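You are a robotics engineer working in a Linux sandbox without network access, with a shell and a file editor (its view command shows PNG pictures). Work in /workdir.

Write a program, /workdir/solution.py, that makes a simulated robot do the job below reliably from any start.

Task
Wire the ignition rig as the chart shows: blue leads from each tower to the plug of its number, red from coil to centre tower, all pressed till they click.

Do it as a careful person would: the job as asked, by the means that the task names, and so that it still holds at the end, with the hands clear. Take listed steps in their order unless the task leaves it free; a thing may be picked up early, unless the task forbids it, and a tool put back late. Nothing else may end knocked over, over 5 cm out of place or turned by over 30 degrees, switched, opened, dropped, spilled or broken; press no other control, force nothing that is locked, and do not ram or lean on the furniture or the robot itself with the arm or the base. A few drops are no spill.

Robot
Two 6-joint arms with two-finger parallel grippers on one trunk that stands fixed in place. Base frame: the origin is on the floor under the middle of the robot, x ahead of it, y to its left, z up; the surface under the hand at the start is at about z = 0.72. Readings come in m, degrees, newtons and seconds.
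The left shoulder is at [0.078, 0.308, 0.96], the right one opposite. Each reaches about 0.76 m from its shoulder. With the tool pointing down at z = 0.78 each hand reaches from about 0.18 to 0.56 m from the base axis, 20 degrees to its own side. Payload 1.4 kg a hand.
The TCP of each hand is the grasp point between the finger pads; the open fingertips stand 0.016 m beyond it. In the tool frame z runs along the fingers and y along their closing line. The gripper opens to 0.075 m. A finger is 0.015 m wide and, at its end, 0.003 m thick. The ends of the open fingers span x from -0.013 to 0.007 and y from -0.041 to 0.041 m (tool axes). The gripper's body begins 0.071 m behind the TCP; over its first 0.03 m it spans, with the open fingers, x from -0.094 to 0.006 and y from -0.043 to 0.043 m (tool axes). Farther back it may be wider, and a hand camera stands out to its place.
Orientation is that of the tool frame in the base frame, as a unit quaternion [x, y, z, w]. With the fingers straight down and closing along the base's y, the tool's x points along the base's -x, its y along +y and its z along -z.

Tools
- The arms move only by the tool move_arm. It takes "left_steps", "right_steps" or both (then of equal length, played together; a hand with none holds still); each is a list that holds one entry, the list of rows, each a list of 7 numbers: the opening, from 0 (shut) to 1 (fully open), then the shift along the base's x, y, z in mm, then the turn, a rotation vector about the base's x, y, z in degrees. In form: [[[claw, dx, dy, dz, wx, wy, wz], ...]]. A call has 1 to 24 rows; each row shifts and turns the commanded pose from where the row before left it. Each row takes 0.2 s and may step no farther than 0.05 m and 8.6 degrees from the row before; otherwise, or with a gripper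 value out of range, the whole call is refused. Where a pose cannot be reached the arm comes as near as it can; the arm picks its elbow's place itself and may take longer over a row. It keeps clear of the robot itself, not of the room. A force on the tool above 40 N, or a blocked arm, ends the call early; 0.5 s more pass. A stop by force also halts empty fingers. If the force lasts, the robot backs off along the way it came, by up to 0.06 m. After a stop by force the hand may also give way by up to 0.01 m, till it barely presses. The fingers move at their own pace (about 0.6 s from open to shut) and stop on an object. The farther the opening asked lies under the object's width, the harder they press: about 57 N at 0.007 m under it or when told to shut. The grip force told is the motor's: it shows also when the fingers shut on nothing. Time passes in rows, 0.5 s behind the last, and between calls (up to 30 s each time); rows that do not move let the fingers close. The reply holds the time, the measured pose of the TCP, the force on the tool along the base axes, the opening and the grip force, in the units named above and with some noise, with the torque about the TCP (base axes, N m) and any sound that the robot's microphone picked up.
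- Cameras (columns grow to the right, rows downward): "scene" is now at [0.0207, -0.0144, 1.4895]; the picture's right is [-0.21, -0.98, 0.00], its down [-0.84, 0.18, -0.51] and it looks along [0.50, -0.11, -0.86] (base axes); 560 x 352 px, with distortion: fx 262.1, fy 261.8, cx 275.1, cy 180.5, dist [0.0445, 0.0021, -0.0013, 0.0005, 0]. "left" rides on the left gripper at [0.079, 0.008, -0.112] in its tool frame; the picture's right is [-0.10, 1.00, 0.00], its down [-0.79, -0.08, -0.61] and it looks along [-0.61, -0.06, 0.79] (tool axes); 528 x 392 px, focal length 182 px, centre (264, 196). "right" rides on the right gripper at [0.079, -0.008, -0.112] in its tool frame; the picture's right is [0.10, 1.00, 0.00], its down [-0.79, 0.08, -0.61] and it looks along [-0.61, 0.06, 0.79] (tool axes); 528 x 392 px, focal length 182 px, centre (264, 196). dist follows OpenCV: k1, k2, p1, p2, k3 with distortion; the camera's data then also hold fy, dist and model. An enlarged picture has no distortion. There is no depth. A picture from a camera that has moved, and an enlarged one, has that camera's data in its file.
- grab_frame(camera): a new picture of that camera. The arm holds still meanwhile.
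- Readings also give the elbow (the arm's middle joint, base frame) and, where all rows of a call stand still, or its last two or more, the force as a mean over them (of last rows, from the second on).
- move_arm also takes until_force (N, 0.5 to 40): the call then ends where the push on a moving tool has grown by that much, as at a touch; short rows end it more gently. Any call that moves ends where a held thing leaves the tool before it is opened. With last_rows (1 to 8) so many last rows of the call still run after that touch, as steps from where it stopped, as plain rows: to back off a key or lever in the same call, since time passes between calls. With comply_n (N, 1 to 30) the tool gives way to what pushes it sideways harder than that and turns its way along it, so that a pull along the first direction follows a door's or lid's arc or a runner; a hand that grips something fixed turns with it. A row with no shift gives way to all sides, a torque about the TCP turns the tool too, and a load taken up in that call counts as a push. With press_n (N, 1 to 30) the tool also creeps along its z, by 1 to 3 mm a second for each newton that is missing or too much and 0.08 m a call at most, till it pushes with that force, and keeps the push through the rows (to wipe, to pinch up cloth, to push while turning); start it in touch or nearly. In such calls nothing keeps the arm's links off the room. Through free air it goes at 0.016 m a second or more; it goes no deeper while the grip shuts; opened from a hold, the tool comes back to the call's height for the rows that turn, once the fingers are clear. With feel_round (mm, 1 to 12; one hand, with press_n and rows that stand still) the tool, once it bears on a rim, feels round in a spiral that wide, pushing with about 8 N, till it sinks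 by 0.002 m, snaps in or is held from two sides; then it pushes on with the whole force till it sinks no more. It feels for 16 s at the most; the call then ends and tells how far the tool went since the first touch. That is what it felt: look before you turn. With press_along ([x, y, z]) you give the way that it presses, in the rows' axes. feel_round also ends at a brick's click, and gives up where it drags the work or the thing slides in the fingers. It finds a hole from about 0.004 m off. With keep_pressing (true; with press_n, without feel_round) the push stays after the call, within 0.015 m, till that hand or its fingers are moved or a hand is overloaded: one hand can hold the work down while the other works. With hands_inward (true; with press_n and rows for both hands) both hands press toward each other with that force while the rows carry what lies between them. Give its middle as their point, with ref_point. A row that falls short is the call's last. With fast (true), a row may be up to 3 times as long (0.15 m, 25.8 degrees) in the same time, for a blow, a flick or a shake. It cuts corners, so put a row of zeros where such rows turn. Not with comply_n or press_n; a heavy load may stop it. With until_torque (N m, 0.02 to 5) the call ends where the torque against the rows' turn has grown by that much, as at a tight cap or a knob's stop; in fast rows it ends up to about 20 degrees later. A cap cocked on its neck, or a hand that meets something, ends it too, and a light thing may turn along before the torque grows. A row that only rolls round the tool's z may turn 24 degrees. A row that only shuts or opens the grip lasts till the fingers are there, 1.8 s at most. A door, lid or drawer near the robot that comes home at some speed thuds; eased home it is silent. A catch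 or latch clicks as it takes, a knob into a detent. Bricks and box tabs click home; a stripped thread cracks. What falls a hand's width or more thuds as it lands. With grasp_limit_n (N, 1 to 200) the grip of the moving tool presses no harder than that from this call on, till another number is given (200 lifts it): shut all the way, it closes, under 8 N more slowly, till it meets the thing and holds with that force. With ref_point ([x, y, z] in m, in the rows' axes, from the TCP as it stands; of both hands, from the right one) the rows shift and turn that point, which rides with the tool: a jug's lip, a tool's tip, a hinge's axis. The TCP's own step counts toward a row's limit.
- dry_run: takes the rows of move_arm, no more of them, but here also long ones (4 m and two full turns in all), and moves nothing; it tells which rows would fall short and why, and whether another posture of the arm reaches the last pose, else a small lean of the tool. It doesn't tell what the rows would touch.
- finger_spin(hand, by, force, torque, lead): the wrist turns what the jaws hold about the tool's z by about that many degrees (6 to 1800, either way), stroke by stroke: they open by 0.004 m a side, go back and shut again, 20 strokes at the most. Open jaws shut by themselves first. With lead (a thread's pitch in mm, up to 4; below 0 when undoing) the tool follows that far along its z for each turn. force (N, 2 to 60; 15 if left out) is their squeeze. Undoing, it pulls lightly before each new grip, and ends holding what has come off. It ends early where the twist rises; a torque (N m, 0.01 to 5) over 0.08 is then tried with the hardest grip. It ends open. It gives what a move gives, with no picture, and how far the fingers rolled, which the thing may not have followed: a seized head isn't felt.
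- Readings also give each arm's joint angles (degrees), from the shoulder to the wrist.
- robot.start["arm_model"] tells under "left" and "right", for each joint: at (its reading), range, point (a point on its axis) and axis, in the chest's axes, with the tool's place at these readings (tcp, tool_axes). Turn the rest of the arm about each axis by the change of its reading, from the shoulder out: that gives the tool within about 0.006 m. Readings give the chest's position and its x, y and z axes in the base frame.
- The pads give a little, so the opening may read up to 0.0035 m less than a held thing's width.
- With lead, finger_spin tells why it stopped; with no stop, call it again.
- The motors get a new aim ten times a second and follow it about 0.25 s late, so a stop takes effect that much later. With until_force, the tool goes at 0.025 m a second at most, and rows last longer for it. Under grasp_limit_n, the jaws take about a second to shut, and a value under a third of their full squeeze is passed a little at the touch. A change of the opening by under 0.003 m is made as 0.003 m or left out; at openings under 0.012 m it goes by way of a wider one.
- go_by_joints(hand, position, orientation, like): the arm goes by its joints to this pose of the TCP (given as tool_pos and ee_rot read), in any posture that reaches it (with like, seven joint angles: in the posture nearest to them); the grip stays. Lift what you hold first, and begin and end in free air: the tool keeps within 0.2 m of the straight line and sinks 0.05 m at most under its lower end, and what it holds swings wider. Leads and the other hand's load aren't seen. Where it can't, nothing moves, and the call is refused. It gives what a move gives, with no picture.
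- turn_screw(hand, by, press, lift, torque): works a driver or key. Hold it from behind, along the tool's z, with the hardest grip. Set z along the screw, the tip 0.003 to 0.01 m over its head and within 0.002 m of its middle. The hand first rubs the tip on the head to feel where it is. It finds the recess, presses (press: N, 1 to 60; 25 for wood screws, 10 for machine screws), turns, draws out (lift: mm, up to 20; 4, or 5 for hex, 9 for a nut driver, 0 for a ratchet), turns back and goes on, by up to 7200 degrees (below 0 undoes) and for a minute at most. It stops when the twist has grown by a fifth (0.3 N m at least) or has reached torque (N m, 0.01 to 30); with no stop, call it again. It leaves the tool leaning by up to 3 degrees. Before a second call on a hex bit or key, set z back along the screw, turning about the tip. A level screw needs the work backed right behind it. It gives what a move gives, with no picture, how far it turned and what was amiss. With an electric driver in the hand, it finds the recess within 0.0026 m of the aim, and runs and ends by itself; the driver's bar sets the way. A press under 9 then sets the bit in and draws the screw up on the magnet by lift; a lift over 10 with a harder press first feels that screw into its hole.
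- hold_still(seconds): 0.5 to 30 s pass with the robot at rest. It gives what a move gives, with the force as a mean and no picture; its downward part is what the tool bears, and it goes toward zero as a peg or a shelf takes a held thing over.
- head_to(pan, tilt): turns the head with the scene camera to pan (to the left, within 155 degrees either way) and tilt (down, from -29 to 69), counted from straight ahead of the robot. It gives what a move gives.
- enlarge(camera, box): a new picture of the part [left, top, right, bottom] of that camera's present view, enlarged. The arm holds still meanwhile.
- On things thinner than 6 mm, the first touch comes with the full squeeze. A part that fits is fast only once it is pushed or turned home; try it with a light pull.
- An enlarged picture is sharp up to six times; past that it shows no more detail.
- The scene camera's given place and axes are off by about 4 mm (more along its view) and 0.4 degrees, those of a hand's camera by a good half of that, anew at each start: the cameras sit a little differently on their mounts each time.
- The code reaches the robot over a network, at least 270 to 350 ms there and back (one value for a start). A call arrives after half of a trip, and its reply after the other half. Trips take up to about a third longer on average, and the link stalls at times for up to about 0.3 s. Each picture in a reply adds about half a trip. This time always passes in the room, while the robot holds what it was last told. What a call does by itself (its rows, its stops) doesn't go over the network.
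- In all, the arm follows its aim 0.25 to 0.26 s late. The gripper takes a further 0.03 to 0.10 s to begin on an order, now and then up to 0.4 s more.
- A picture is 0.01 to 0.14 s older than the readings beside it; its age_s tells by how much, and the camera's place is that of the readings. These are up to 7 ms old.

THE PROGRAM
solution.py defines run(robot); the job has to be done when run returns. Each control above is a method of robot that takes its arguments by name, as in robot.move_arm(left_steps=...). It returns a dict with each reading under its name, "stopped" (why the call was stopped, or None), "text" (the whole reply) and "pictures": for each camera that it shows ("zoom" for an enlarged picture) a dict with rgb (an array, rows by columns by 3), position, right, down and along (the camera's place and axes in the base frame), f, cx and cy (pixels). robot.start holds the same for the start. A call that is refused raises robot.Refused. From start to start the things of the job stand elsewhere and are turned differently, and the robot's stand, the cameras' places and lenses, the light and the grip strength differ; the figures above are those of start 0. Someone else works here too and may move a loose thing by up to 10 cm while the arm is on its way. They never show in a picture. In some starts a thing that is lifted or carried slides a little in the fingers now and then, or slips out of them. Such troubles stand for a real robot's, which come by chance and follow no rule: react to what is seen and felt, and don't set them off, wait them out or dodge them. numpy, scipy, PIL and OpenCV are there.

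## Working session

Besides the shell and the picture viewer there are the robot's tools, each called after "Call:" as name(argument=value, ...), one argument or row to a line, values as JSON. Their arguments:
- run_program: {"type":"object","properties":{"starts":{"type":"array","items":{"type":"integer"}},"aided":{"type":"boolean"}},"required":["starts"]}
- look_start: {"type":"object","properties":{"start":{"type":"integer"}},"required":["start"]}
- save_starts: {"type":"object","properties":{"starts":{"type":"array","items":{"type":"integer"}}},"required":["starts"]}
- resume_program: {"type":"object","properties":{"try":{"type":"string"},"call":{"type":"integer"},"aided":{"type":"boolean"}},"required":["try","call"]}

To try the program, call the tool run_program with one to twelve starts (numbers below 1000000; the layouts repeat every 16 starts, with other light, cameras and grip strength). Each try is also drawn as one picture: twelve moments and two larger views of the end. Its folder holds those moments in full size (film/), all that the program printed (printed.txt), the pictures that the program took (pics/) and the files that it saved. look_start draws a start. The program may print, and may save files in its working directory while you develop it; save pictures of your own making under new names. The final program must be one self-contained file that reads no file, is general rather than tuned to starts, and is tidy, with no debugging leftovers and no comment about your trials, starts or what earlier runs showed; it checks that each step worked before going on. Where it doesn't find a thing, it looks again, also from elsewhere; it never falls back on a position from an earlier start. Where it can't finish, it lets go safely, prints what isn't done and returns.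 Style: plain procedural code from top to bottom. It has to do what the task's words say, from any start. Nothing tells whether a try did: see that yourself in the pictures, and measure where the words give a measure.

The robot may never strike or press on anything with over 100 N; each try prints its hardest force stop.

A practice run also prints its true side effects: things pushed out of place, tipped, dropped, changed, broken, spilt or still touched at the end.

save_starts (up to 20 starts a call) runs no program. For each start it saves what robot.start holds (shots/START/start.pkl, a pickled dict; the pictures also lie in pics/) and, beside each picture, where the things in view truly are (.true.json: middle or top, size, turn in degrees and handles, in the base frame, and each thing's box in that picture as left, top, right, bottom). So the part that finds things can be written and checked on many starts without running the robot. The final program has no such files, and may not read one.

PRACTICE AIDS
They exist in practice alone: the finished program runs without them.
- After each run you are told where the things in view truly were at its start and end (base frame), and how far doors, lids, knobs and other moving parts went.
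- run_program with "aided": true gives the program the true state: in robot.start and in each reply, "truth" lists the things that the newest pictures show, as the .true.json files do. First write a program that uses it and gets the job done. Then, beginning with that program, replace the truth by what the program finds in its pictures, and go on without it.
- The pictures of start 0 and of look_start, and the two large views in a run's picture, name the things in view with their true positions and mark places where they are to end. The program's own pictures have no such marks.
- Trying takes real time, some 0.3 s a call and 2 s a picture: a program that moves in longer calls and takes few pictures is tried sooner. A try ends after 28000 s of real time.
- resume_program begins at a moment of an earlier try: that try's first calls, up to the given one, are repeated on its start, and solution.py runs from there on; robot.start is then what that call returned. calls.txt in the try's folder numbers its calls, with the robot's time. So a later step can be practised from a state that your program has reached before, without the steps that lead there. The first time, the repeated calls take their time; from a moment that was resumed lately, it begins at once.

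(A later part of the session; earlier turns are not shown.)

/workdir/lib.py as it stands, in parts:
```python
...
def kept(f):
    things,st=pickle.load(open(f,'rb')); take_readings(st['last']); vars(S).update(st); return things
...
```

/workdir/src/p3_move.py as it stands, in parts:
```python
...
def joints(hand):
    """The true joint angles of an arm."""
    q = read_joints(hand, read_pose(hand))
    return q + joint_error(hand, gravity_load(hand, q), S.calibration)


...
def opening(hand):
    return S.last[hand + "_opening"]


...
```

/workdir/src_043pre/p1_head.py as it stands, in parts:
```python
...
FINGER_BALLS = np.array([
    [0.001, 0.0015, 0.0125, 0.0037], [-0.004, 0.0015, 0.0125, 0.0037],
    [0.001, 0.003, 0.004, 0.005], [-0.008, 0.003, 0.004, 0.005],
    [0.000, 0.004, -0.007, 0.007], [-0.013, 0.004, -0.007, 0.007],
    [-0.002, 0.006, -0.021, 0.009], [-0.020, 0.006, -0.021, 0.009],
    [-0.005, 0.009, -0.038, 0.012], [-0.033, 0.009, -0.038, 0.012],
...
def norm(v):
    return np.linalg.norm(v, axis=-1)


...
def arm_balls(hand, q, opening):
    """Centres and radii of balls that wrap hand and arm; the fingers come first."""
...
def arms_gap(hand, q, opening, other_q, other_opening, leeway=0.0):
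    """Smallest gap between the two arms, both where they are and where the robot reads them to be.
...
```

```bash
cd /workdir; cat > t159.py <<'E'
from lib import *
import re
rows=[]
for d in sorted(glob.glob('runs/04[02]_start*')):
    log=open(d+'/log.txt').read().split('\n')
    grips={int(l[1:].split()[0]) for l in log if re.search(r'\]    (grip|again)',l)}
    for f in sorted(glob.glob(d+'/keep_*_hand.pkl')):
        n=int(f.split('keep_')[1][:4])
        if n not in grips: continue
        kept(f); ql,qr=joints('left'),joints('right')
        a,ra=arm_balls('left',ql,opening('left')); b,rb=arm_balls('right',qr,opening('right'))
        g=norm(a[:,None]-b)-ra[:,None]-rb; nf=2*len(FINGER_BALLS)
        body=g[nf:,nf:]; i,j=np.unravel_index(body.argmin(),body.shape)
        links=min(g[-8:].min(),g[:,-8:].min())
        rows.append((links,body.min(),arms_gap('left',ql,opening('left'),qr,opening('right'),0.02),f[5:-9],i,j))
pickle.dump(rows,open('t159.pkl','wb'))
for k in range(3):
    rows.sort(key=lambda r:r[k]); print(len(rows),np.percentile([r[k] for r in rows],[0.5,1,2,5,10,25]))
    for r in rows[:14]: print('   %.3f %.3f %.3f'%r[:3],r[3:])
E
time python3 t159.py; cat > t160.py <<'E'
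from lib import *
for f in ['runs/042_start96/keep_0813_hand.pkl','runs/042_start96/keep_0804_hand.pkl','runs/040_start86/keep_0092_hand.pkl']:
    kept(f); ql,qr=joints('left'),joints('right')
    a,ra=arm_balls('left',ql,opening('left')); b,rb=arm_balls('right',qr,opening('right'))
    g=norm(a[:,None]-b)-ra[:,None]-rb
    print(f,[(int(i),int(j),round(g[i,j],3)) for i,j in zip(*np.unravel_index(np.argsort(g,None)[:6],g.shape))],'links',g[-8:].min(1).round(3), len(ra))
E
python3 t160.py
```

```text
1310 [0.0151 0.0198 0.0341 0.0474 0.0623 0.1043]
   -0.009 -0.009 -0.009 ('042_start107/keep_1253', np.int64(16), np.int64(15))
   0.008 -0.017 -0.017 ('040_start92/keep_0666', np.int64(6), np.int64(12))
   0.008 0.006 0.004 ('042_start100/keep_1760', np.int64(12), np.int64(8))
   0.010 0.005 -0.001 ('042_start105/keep_0381', np.int64(12), np.int64(8))
   0.011 0.003 0.003 ('042_start97/keep_0380', np.int64(6), np.int64(13))
   0.013 0.013 0.013 ('040_start94/keep_0618', np.int64(8), np.int64(15))
   0.015 0.015 0.015 ('042_start107/keep_1146', np.int64(0), np.int64(15))
   0.015 0.062 0.039 ('042_start96/keep_0815', np.int64(17), np.int64(12))
   0.017 0.009 0.004 ('042_start105/keep_0374', np.int64(12), np.int64(8))
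   0.017 0.017 0.017 ('042_start98/keep_1598', np.int64(15), np.int64(8))
   0.019 0.025 0.024 ('040_start85/keep_0651', np.int64(15), np.int64(8))
   0.019 0.054 0.038 ('042_start96/keep_0759', np.int64(16), np.int64(0))
   0.019 0.054 0.038 ('042_start96/keep_0747', np.int64(16), np.int64(0))
   0.020 0.020 0.020 ('040_start93/keep_1335', np.int64(15), np.int64(12))
1310 [0.0018 0.0148 0.0254 0.039  0.0514 0.087 ]
   0.008 -0.017 -0.017 ('040_start92/keep_0666', np.int64(6), np.int64(12))
   0.024 -0.010 -0.010 ('042_start100/keep_1772', np.int64(12), np.int64(6))
   -0.009 -0.009 -0.009 ('042_start107/keep_1253', np.int64(16), np.int64(15))
   0.024 -0.007 -0.014 ('040_start93/keep_1127', np.int64(12), np.int64(2))
   0.067 -0.003 -0.003 ('042_start106/keep_0612', np.int64(12), np.int64(12))
   0.069 -0.002 -0.002 ('042_start106/keep_0629', np.int64(12), np.int64(12))
   0.072 0.000 0.000 ('042_start102/keep_0401', np.int64(12), np.int64(12))
   0.011 0.003 0.003 ('042_start97/keep_0380', np.int64(6), np.int64(13))
   0.010 0.005 -0.001 ('042_start105/keep_0381', np.int64(12), np.int64(8))
   0.008 0.006 0.004 ('042_start100/keep_1760', np.int64(12), np.int64(8))
   0.017 0.009 0.004 ('042_start105/keep_0374', np.int64(12), np.int64(8))
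   0.047 0.011 0.007 ('042_start99/keep_0998', np.int64(12), np.int64(7))
   0.013 0.013 0.013 ('040_start94/keep_0618', np.int64(8), np.int64(15))
   0.015 0.015 0.015 ('042_start107/keep_1146', np.int64(0), np.int64(15))
1310 [-0.0006  0.0134  0.0237  0.0377  0.0473  0.0721]
   0.008 -0.017 -0.017 ('040_start92/keep_0666', np.int64(6), np.int64(12))
   0.024 -0.007 -0.014 ('040_start93/keep_1127', np.int64(12), np.int64(2))
   0.024 -0.010 -0.010 ('042_start100/keep_1772', np.int64(12), np.int64(6))
   -0.009 -0.009 -0.009 ('042_start107/keep_1253', np.int64(16), np.int64(15))
   0.067 -0.003 -0.003 ('042_start106/keep_0612', np.int64(12), np.int64(12))
   0.069 -0.002 -0.002 ('042_start106/keep_0629', np.int64(12), np.int64(12))
   0.010 0.005 -0.001 ('042_start105/keep_0381', np.int64(12), np.int64(8))
   0.072 0.000 0.000 ('042_start102/keep_0401', np.int64(12), np.int64(12))
   0.011 0.003 0.003 ('042_start97/keep_0380', np.int64(6), np.int64(13))
   0.017 0.009 0.004 ('042_start105/keep_0374', np.int64(12), np.int64(8))
   0.008 0.006 0.004 ('042_start100/keep_1760', np.int64(12), np.int64(8))
   0.047 0.011 0.007 ('042_start99/keep_0998', np.int64(12), np.int64(7))
   0.044 0.016 0.010 ('042_start98/keep_1151', np.int64(12), np.int64(8))
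   0.013 0.013 0.013 ('040_start94/keep_0618', np.int64(8), np.int64(15))
runs/042_start96/keep_0813_hand.pkl [(41, 13, np.float64(0.015)), (41, 14, np.float64(0.016)), (41, 0, np.float64(0.021)), (41, 1, np.float64(0.021)), (41, 15, np.float64(0.022)), (41, 16, np.float64(0.023))] links [0.015 0.027 0.062 0.072 0.101 0.138 0.212 0.282] 49
runs/042_start96/keep_0804_hand.pkl [(41, 13, np.float64(0.039)), (41, 14, np.float64(0.041)), (41, 0, np.float64(0.044)), (41, 15, np.float64(0.044)), (41, 1, np.float64(0.046)), (41, 16, np.float64(0.048))] links [0.039 0.081 0.104 0.117 0.144 0.178 0.234 0.292] 49
runs/040_start86/keep_0092_hand.pkl [(41, 34, np.float64(0.002)), (32, 31, np.float64(0.018)), (25, 28, np.float64(0.02)), (32, 28, np.float64(0.021)), (41, 12, np.float64(0.021)), (41, 31, np.float64(0.025))] links [0.002 0.083 0.121 0.168 0.217 0.263 0.32  0.376] 49
real	0m10.194s
user	0m3.171s
sys	0m1.776s
```

```bash
cd /workdir; cat > t161.py <<'E'
import glob,re
for f in sorted(glob.glob('runs/03[6-9]_start*/log.txt')+glob.glob('runs/04[02]_start*/log.txt')):
    s=''
    for l in open(f):
        if '] JOB None' in l: s+=' N'
        elif '] JOB' in l: s+=' '+(re.search(r'tower (\d)',l) or 'rr')[1]
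        elif 'take lost' in l: s+='L'
        elif 'take tangled' in l: s+='t'
        elif 'take in the way' in l: s+='w'
        elif 'take no grip' in l: s+='g'
        elif 'pick missed' in l: s+='m'
        elif 'EMPTY' in l: s+='E'
        elif 'TIME' in l: s+=' TIME'
    if re.search('L|N|m',s): print(f[5:-8],s,l.split()[1])
E
python3 t161.py; sed -n 914,1080p runs/042_start104/log.txt | grep -v "checkpoint\|   way\|holes\|   boot" | sed -E 's/ cpu[0-9]+//; s/ +/ /g' | cut -c1-120 | head -60
```

```text
038_start62  1 2t 5 6wwLL 3 4t r 4111s
038_start63  1 2 5 6 3 4wwL rt 4419s
038_start66  1ttwt 2tLt 5 6t 3tEE 4 r 5L TIME 4507s
038_start67  1w 2 5 6ww 3 4LLLLLLtLLLwLLwLL TIME 4503s
038_start68  1 2 5 6 3 4wttLwLt r 4348s
038_start71  1 2t 5 6 3g 4wwLg TIME 4501s
039_start73  1 2 rt r 5 6tm 6 6 3 4 4078s
039_start74  1t 1t 1t 1L 1t 1t 1 2t 2 rg 5t r 5 6t 6 TIME 4800s
039_start76  1 2 5 6 rt 3tm rt rLE 1 3 4mm N TIME 4807s
039_start77  1 2 5 6 rL r 3 TIME 4801s
039_start83 m 1wmm 1 2 5 6 6 r 3 4 4028s
040_start84  1 2g r 2 5g 5m 6 3 4 4564s
040_start85  1 2 5 6 6 rw rw r 3 3 4Lm N 4L 4L N N N TIME 5601s
040_start90  1t 1tm 1 2 5 6m r 3 4 4899s
040_start91  1 2 5 6 r 3 3m 4 4805s
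042_start100  1 2 5 6 rL rmm 3 4E 3 5485s
042_start103  1m 2 5m 6 6 r 3 4 4516s
042_start104  1t 1 2 5 6 r 3 4L 4Lmm N Nm N 4Lmm Nmm Nmm N 4L TIME 5605s
042_start96 m 1t 1m 2 5 6 r 3 4 3952s
042_start97  1w 1 2 5 6 3 3m r 4 4544s
042_start98  1 2 5w r 5m 6tm 6 3 4 4369s
[1493 3012s] options [-0.01 -0.17] [(b, 19.4), (b, 22.3)]
[1505 3038s] options [0.2 0.28] []
[1516 3056s] options [-0.04 0.28] []
[1527 3078s] options [ 0.08 -0.26] []
[1539 3101s] options [ 0.08 -0.05] [(b, 20.8)]
[1539 3101s] pick right blue 19.4 [ 0.06 -0.08 0.77]
[1549 3124s] JOB ((tower 4, plug 4), blue)
[1550 3134s] STOP : the force on the tool changed by as much as was asked; the commanded
[1550 3134s] retrace 78 100
[1551 3138s] retrace 0 100
[1552 3139s] take lost
[1552 3139s] come away right
[1557 3158s] clings 1 [0. 0. 0. 0. 0. 0. 0. 0. 0. 0. 0. 0. 0. 0. 0. 0. 0. 0. 0. 0. 0. 0. 0. 0. 0. 0. 0. 0. 0. 0. 0. 0. 0
[1565 3214s] clings 4 []
[1577 3243s] inspect [42, 120, 144, 294, 228, 168, 180, 198, 294, 306, 84, 300] [] {t1: -20, p1: -100, p2: -70, t2: -84,
[1589 3271s] options [-0.01 -0.2 ] []
[1602 3299s] options [0.2 0.28] []
[1613 3317s] options [-0.04 0.28] []
[1624 3338s] options [ 0.2 -0.26] []
[1636 3365s] options [-0.04 -0.08] []
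[1647 3392s] options [0.2 0.13] []
[1659 3416s] options [-0.04 -0.26] [(b, 18.4)]
[1659 3416s] pick right blue 18.4 [ 0.04 -0.11 0.79]
[1668 3434s] JOB ((tower 4, plug 4), blue)
[1669 3439s] STOP : the force on the tool changed by as much as was asked; the commanded
[1669 3439s] retrace 30 112
[1670 3441s] retrace 3 112
[1671 3442s] take lost
[1671 3442s] come away right
[1683 3477s] clings 4 []
[1696 3510s] inspect [0, 288, 300, 288, 240, 306, 294, 204, 300, 306, 12, 222] [] {t1: -20, p1: -105, p2: -70, t2: -84, 
[1708 3537s] options [0.02 0.28] []
[1719 3561s] options [ 0.14 -0.26] []
[1731 3586s] options [0.2 0.28] []
[1742 3607s] options [-0.04 -0.26] [(b, 19.1)]
[1754 3633s] options [-0.04 0.13] []
[1754 3633s] pick right blue 19.1 [-0.07 -0.08 0.75]
[1764 3658s] pick missed
[1776 3683s] options [-0.04 -0.08] [(b, 36.3)]
[1776 3683s] pick right blue 36.3 [-0. -0.06 0.84]
[1787 3704s] pick missed
[1798 3723s] options [-0.04 -0.08] []
[1810 3751s] options [0.2 0.28] []
[1810 3751s] JOB None
[1821 3778s] inspect [306, 270, 300, 306, 144, 162, 288, 150, 294, 306, 282, 264] [] {t1: -20, p1: -105, p2: -70, t2: -8
[1832 3803s] options [0.05 0.28] []
[1843 3825s] options [ 0.2 -0.26] []
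[1854 3846s] options [-0.04 -0.26] []
[1866 3872s] options [0.2 0.28] []
[1877 3893s] options [-0.04 0.1 ] []
[1889 3918s] options [ 0.2 -0.11] []
[1900 3946s] options [-0.04 0.28] []
[1912 3970s] options [-0.04 -0.14] []
[1912 3970s] JOB None
[1923 3994s] inspect [186, 306, 306, 294, 222, 270, 174, 162, 294, 306, 102, 228] [] {t1: -20, p1: -105, p2: -70, t2: -8
[1934 4020s] options [-0.04 0.28] []
[1946 4048s] options [ 0.2 -0.26] []
[1957 4070s] options [0.2 0.28] []
[1969 4093s] options [-0.04 -0.26] []
[1980 4116s] options [-0.04 0.13] [(b, 38.1)]
```

```bash
cd /workdir; ls -la src; cat final.py; cat chk.py; cat src/p9_wire.py
```

```text
total 288
drwxr-xr-x  2 agent agent  4096 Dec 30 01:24 .
drwxr-xr-x 25 agent agent  4096 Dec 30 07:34 ..
-rw-r--r--  1 agent agent  4918 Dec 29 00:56 base.py
-rw-r--r--  1 agent agent  3877 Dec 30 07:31 dev_tail.py
-rw-r--r--  1 agent agent   623 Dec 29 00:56 e1.py
-rw-r--r--  1 agent agent   774 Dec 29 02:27 e10.py
-rw-r--r--  1 agent agent  1120 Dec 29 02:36 e11.py
-rw-r--r--  1 agent agent   317 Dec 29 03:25 e12.py
-rw-r--r--  1 agent agent   813 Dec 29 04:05 e13.py
-rw-r--r--  1 agent agent    25 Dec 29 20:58 e14.py
-rw-r--r--  1 agent agent  1275 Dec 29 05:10 e15.py
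-rw-r--r--  1 agent agent  1309 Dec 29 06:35 e16.py
-rw-r--r--  1 agent agent  4170 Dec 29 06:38 e17.py
-rw-r--r--  1 agent agent  1278 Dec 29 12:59 e18.py
-rw-r--r--  1 agent agent   328 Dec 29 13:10 e19.py
-rw-r--r--  1 agent agent  1707 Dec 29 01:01 e2.py
-rw-r--r--  1 agent agent   399 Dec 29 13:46 e20.py
-rw-r--r--  1 agent agent   483 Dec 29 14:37 e21.py
-rw-r--r--  1 agent agent   999 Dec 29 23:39 e22.py
-rw-r--r--  1 agent agent  1455 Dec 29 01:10 e3.py
-rw-r--r--  1 agent agent  1903 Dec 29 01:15 e4.py
-rw-r--r--  1 agent agent  1696 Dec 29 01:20 e5.py
-rw-r--r--  1 agent agent   627 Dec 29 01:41 e6.py
-rw-r--r--  1 agent agent  1325 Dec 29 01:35 e7.py
-rw-r--r--  1 agent agent  2718 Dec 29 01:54 e8.py
-rw-r--r--  1 agent agent  2062 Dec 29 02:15 e9.py
-rw-r--r--  1 agent agent 13225 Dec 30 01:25 p1_head.py
-rw-r--r--  1 agent agent 13992 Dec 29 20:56 p2_cam.py
-rw-r--r--  1 agent agent 13120 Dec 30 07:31 p3_move.py
-rw-r--r--  1 agent agent 13546 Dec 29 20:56 p4_see.py
-rw-r--r--  1 agent agent 12188 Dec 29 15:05 p5_trace.py
-rw-r--r--  1 agent agent 11795 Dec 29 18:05 p6_pick.py
-rw-r--r--  1 agent agent  9150 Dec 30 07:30 p7_plan.py
-rw-r--r--  1 agent agent 27385 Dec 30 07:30 p8_air.py
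-rw-r--r--  1 agent agent 18258 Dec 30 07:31 p9_seat.py
-rw-r--r--  1 agent agent  8167 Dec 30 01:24 p9_swing.py
-rw-r--r--  1 agent agent  8140 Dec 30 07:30 p9_tail.py
-rw-r--r--  1 agent agent 11002 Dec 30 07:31 p9_wire.py
import glob,re,ast
src=''.join(open(f).read() for f in sorted(glob.glob('/workdir/src/p[1-9]_*.py')))
out=[l for l in src.split('\n') if not re.match(r'\s*(say|keep|checkpoint)\(',l)]
src='\n'.join(out)
src=re.sub(r'\n+(# -{20,} )',r'\n\n\n\1',src).rstrip('\n')+'\n'
ast.parse(src)
assert not re.search(r'\b(say|keep|checkpoint|F)\(',src), re.findall(r'.*\b(?:say|keep|checkpoint|F)\(.*',src)
open('/workdir/solution.py','w').write(src)
import collections
L=[len(l) for l in src.split('\n')]
print(len(L),'lines; >120:',sum(l>120 for l in L),'>130:',sum(l>130 for l in L),'>140:',sum(l>140 for l in L),max(L))
import ast,builtins,sys
src=open('/workdir/solution.py').read(); t=ast.parse(src)
g=set(dir(builtins))
for n in ast.walk(t):
    if isinstance(n,(ast.FunctionDef,ast.ClassDef)): g.add(n.name)
for n in t.body:
    for m in ast.walk(n) if not isinstance(n,ast.FunctionDef) else []:
        if isinstance(m,ast.Name) and isinstance(m.ctx,ast.Store): g.add(m.id)
        if isinstance(m,ast.alias): g.add((m.asname or m.name).split('.')[0])
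used=set()
for f in [n for n in t.body if isinstance(n,ast.FunctionDef)]:
    loc={m.id for m in ast.walk(f) if isinstance(m,ast.Name) and isinstance(m.ctx,ast.Store)}|{m.arg for m in ast.walk(f) if isinstance(m,ast.arg)}|{(m.asname or m.name) for m in ast.walk(f) if isinstance(m,ast.alias)}|{m.name for m in ast.walk(f) if isinstance(m,ast.ExceptHandler)}
    loads={m.id for m in ast.walk(f) if isinstance(m,ast.Name) and isinstance(m.ctx,ast.Load)}
    for x in loads-loc-g: print('undefined',x,'in',f.name)
    for x in {m.id for m in ast.walk(f) if isinstance(m,ast.Name) and isinstance(m.ctx,ast.Store)}-loads-{'_'}: print('unused local',x,'in',f.name)
used={m.id for m in ast.walk(t) if isinstance(m,ast.Name) and isinstance(m.ctx,ast.Load)}
print('unused globals',sorted(g-set(dir(builtins))-used))
at=lambda c:{m.attr for m in ast.walk(t) if isinstance(m,ast.Attribute) and isinstance(m.value,ast.Name) and m.value.id=='S' and isinstance(m.ctx,c)}
print('S unset',at(ast.Load)-at(ast.Store),'S unread',at(ast.Store)-at(ast.Load))
import collections
print('duplicates',[n for n,c in collections.Counter(n.name for n in t.body if isinstance(n,ast.FunctionDef)).items() if c>1])
glob={n.name for n in t.body if isinstance(n,ast.FunctionDef)}
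for f in [n for n in t.body if isinstance(n,ast.FunctionDef)]:
    loc={m.id for m in ast.walk(f) if isinstance(m,ast.Name) and isinstance(m.ctx,ast.Store)}|{m.arg for m in ast.walk(f) if isinstance(m,ast.arg)}
    calls={m.func.id for m in ast.walk(f) if isinstance(m,ast.Call) and isinstance(m.func,ast.Name)}
    if loc&glob&calls: print('shadowed and called',loc&glob&calls,'in',f.name)
    args={a.arg for a in f.args.args}-{m.id for m in ast.walk(f) if isinstance(m,ast.Name)}
    if args: print('unused args',args,'in',f.name)


# ---------------------------------------------------------------- the job

TIME_ALLOWED = 8000.0  # seconds, after which the robot gives up


def colour_at(name):
    return "red" if name in ("coil", "centre tower") else "blue"


def open_jobs():
    return [(names, colour) for names, colour in JOBS if not all(name in S.plugged for name in names)]


def time_left():
    return S.last["time_s"] - S.robot.start["time_s"] < TIME_ALLOWED


def standing_proud(views, name):
    """How much better the pictures fit a boot that stands some millimetres out of its socket than one that is home."""
    B = S.plugged[name]
    shifts = 0.001 * np.array([[[x, y, z] for x in (-1, 0, 1) for y in (-1, 0, 1)] for z in (-2, 0, 4, 6, 8, 10)])
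    poses = shifted(seated(name, tail_heading(B) + np.radians([-10, -5, 0, 5, 10]))[:, None], shifts[:, None])
    score = 0
    for view in views:
        points, normals, shown = boot_outline(unit(B[:3, 3] - view.T[:3, 3]) @ B[:3, :3])
        shown = shown & (OUTLINE_COLOUR == BODY)
        match = outline_match(view, colour_at(name), poses.reshape(-1, 4, 4), (points, normals, shown), 0.0012).sum(1)
        score = score + match.reshape(poses.shape[:3]).max(2) / (shown.sum() * len(views))
    return score[2:].max() - score[:2].max()


def inspect():
    """Look the rig over, strike off the sockets that are seen to be empty, and note the boots that seem to stand proud.

    Gives the pictures, the cable that leaves each plugged boot, and the free sockets over which a cable lies.
    """
    hand = max(SIDE, key=lambda hand: SIDE[hand] * rig_pose()[1, 3])
    rest(*SIDE)
    views = survey(hand, carry(rig_pose(), [0.02, 0.0, 0.79]), [0.2, 0.2])
    ridges = {colour: [ridge(view, colour) for view in views] for colour in COLOURS}
    for name, B in list(S.plugged.items()):
        holes = sorted(find_hole(view, socket_place(name), 0.004)[1] for view in views)
        say('   holes', name, np.round(holes, 2)) if holes[-1] > 0.3 else 0
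        if holes[-1] > 0.55 or sum(holes[-2:]) > 0.7:
            say('EMPTY', name)
            del S.plugged[name]
            S.pops = max(S.pops - 1, 0)
        else:
            options = seated(name, tail_heading(B) + np.radians(np.arange(-45, 46, 5)))
            S.plugged[name] = likely_boots(views, colour_at(name), options, 1)[0]
    lines = {}
    for names, colour in JOBS:
        for name in set(names) & set(S.plugged):
            line = trace_from_boot(views, ridges[colour], S.plugged[name])
            lines[name] = line[:np.r_[reached_by(names, line[1:]), False].argmin() + 1]
    S.strands = np.vstack([np.zeros((0, 3)), *lines.values()])
    S.roots = {name: np.vstack([carry(B, TAIL_END + [[0.008, 0, 0], [0, 0, 0]]), lines[name][1:12]]) for name, B in S.plugged.items()}
    S.proud = {name: standing_proud(views, name) for name in S.plugged}
    say('   proud', {name: round(p, 2) for name, p in S.proud.items() if p > 0})
    covered = []
    for name in [name for name in SOCKETS if name not in S.plugged]:
        shares = [cable_over(view, socket_place(name) + 0.003 * UP, 0.009) for view in views]
        if min(shares) > 0.15 or (max(shares) > 0.1 and any(passing(line, socket_place(name)) < COVERING for line in lines.values())):
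            covered.append(name)
            say('   cover', name, np.round(shares, 2))
    keep('rig', views, lines)
    say('inspect', [6 * len(l) - 6 for l in lines.values()], covered, {n[0] + n[-1]: int(np.degrees(tail_heading(B))) for n, B in S.plugged.items()})
    return views, lines, covered


def clear_sockets():
    """Look the rig over, and get the plugged cables off the sockets that are still free."""
    for attempt in range(7):
        views, lines, covered = inspect()
        if not covered or not S.plugged or attempt == 6:
            return
        choice = choose_swivel(lines, covered, COVERING)
        if (choice is None or attempt % 2 == 0) and drag_aside(views, covered[attempt // 2 % len(covered)]):
            continue
        if choice:
            swivel(*choice)
        elif attempt >= 2:
            return


def make_room(plan):
    """Where a lead could not be put in although no cable lies over its sockets, turn the boots near the worse one away from it."""
    name = max(plan.names, key=lambda name: (name not in S.plugged, plan.failed[name].sum()))
    for _ in range(2):
        _, lines, covered = inspect()
        apart = {other: norm(root - socket_place(name) - 0.03 * UP).min() for other, root in S.roots.items() if other not in plan.names}
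        choices = (choose_swivel({other: lines[other]}, [name], CROWDING) for other in sorted(apart, key=apart.get))
        choice = None if name in covered else next(filter(None, choices), None)
        say('ROOM', name, choice)
        if choice is None:
            return
        swivel(*choice)
        plan.failed[name] *= 0.6


def press_again(name):
    """Press a boot that was left in a socket. Gives whether that has settled it, by a click or by its being gone."""
    B = S.plugged.pop(name)
    hand = min(SIDE, key=lambda hand: pressing_pose(hand, name, B)[0])
    rest(*SIDE)
    clicked = press_home(hand, name, colour_at(name), B)
    if clicked is not None:
        S.plugged[name] = B
    if clicked is not False:
        S.unclicked.discard(name)
        S.pops -= 1
    return clicked is not False


def unclicked():
    return [name for name in S.plugged if name in S.unclicked]


def press_loose():
    """Press the boots that seem to stand proud and, after a pop that nothing explains, the others till one has clicked.

    A boot that is surely loose and will not click is drawn out.
    """
    for name in [name for name in S.plugged if S.proud.get(name, 0) > 0.02]:
        if not press_again(name) and S.proud[name] > 0.06 and not press_again(name) and S.proud[name] > 0.15:
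            S.unclicked.add(name)
    for name in list(S.plugged)[::-1]:
        if S.pops > 0:
            press_again(name)
    for _ in range(2):
        for name in unclicked():
            press_again(name)
    S.pops = 0
    if unclicked():
        unplug(unclicked()[0])


def raise_lead(hand):
    """Lift the lead that a hand holds and hold it up. Gives False where it is caught on something."""
    if not hoist(hand):
        return False
    present(hand, -S.held[hand][:3, 0] if hand in S.held else np.zeros(3))
    return True


def mend_grip(hand, plan, anchor):
    """Change a grip with which a boot cannot be seated; where that has not helped, put the lead down."""
    plan.regrips = (plan.regrips + 1) % 4
    plan.failed = {name: 0.6 * cost for name, cost in plan.failed.items()}
    if plan.regrips == 0:
        put_down(hand, anchor)
    elif anchor is None and tool(hand)[2, 3] < 1.15 and not raise_lead(hand):
        come_away(hand)
    else:
        regrip(hand, plan, anchor)


def cable_holder():
    """The hand that holds a lead up, by a boot or by its cable, or None."""
    return next(iter(S.held), None) or next((hand for hand in SIDE if holds_cable(hand)), None)


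def free_hands(names):
    """Put down the lead that the hands hold for a pair of sockets."""
    for hand in list(S.held)[1:]:
        give_up(hand)
    if cable_holder():
        put_down(cable_holder(), next((S.plugged[name] for name in names if name in S.plugged), None))


def wire(names, colour):
    """Put in a lead that is held or half plugged, going on from whatever state a mishap leaves, until the hands are free."""
    plan = make_plan(names, colour)
    plan.barred = 0
    for _ in range(20):
        for hand in [hand for hand in S.held if not holds_boot(hand)]:
            say('lost', hand, opening(hand))
            give_up(hand)
        home = [name for name in names if name in S.plugged]
        checkpoint(names=names)
        if len(home) == 2 or not (home or cable_holder()) or not time_left() or (plan.barred >= 3 and len(S.plugged) > 1):
            break
        if len(S.held) == 1 and best_seating(plan).anew:
            mend_grip(cable_holder(), plan, S.plugged[home[0]] if home else None)
        elif len(home) + len(S.held) == 2:
            seat_boot(plan)
        elif home:
            unplug(home[0])
        else:
            holder = cable_holder()
            trouble = "lost" if tool(holder)[2, 3] < 1.15 and not raise_lead(holder) else take_boot(holder, plan)
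            say('take', trouble)
            if trouble == "lost":
                come_away(holder)
            elif trouble:
                lay_down(holder)
    free_hands(names)


def next_job():
    """The lead to go on with: one that is half plugged, or else the next of the colour that a hand could pick up. Or None."""
    jobs = open_jobs()
    begun = [job for job in jobs if any(name in S.plugged for name in job[0])]
    if begun:
        return begun[0]
    (_, socket), first_colour = jobs[0]
    pick = fetch({colour: 3.5 * (colour != first_colour) for _, colour in jobs}, SOCKETS[socket][1])
    return pick and next(job for job in jobs if job[1] == pick.colour)


def wire_all():
    """Put in one lead after the other, and look the rig over whenever something has happened to it."""
    fruitless = 0
    while open_jobs() and time_left() and fruitless < 4:
        job, fruitless = None, fruitless + 1
        try:
            job, before = next_job(), (list(S.plugged), S.stops, S.pops)
            say('JOB', job)
            if job:
                wire(*job)
                fruitless = 0
            if job not in open_jobs():
                S.missed, S.tangles = [], 0
            if job and S.plans[job[0]].barred >= 3:
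                make_room(S.plans[job[0]])
            if not job or S.plans[job[0]].barred or before != (list(S.plugged), S.stops, S.pops):
                clear_sockets()
                press_loose()
        except (S.robot.Refused, ValueError, IndexError) as trouble:
            print("A step failed and is begun anew:", trouble)
            free_hands(job[0] if job else ())


def set_up():
    """Find the rig and the chart, and calibrate both arms on the rig. Gives whether that worked."""
    rest(*SIDE)
    if not find_rig():
        return False
    find_chart()
    choose_rests()
    calibrated = []
    for hand in SIDE:
        calibrated.append(calibrate_arm(hand) or calibrate_arm(hand))
        rest(hand)
    say('set up', calibrated, S.calibration[:4], np.round(S.chart, 3))
    return all(calibrated)


def run(robot):
    begin(robot)
    try:
        if set_up():
            wire_all()
        else:
            print("The rig could not be found and measured.")
        rest(*SIDE)
    except (robot.Refused, ValueError, IndexError) as trouble:
        print("The robot cannot go on:", trouble)
        for hand in SIDE:
            set_grip(hand, FULL_OPENING)
    for names, colour in open_jobs():
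        print("Not done: the %s lead from %s to %s." % (colour, *names))
    for name in unclicked():
        print("Not done: the boot in %s has not clicked home." % name)
```

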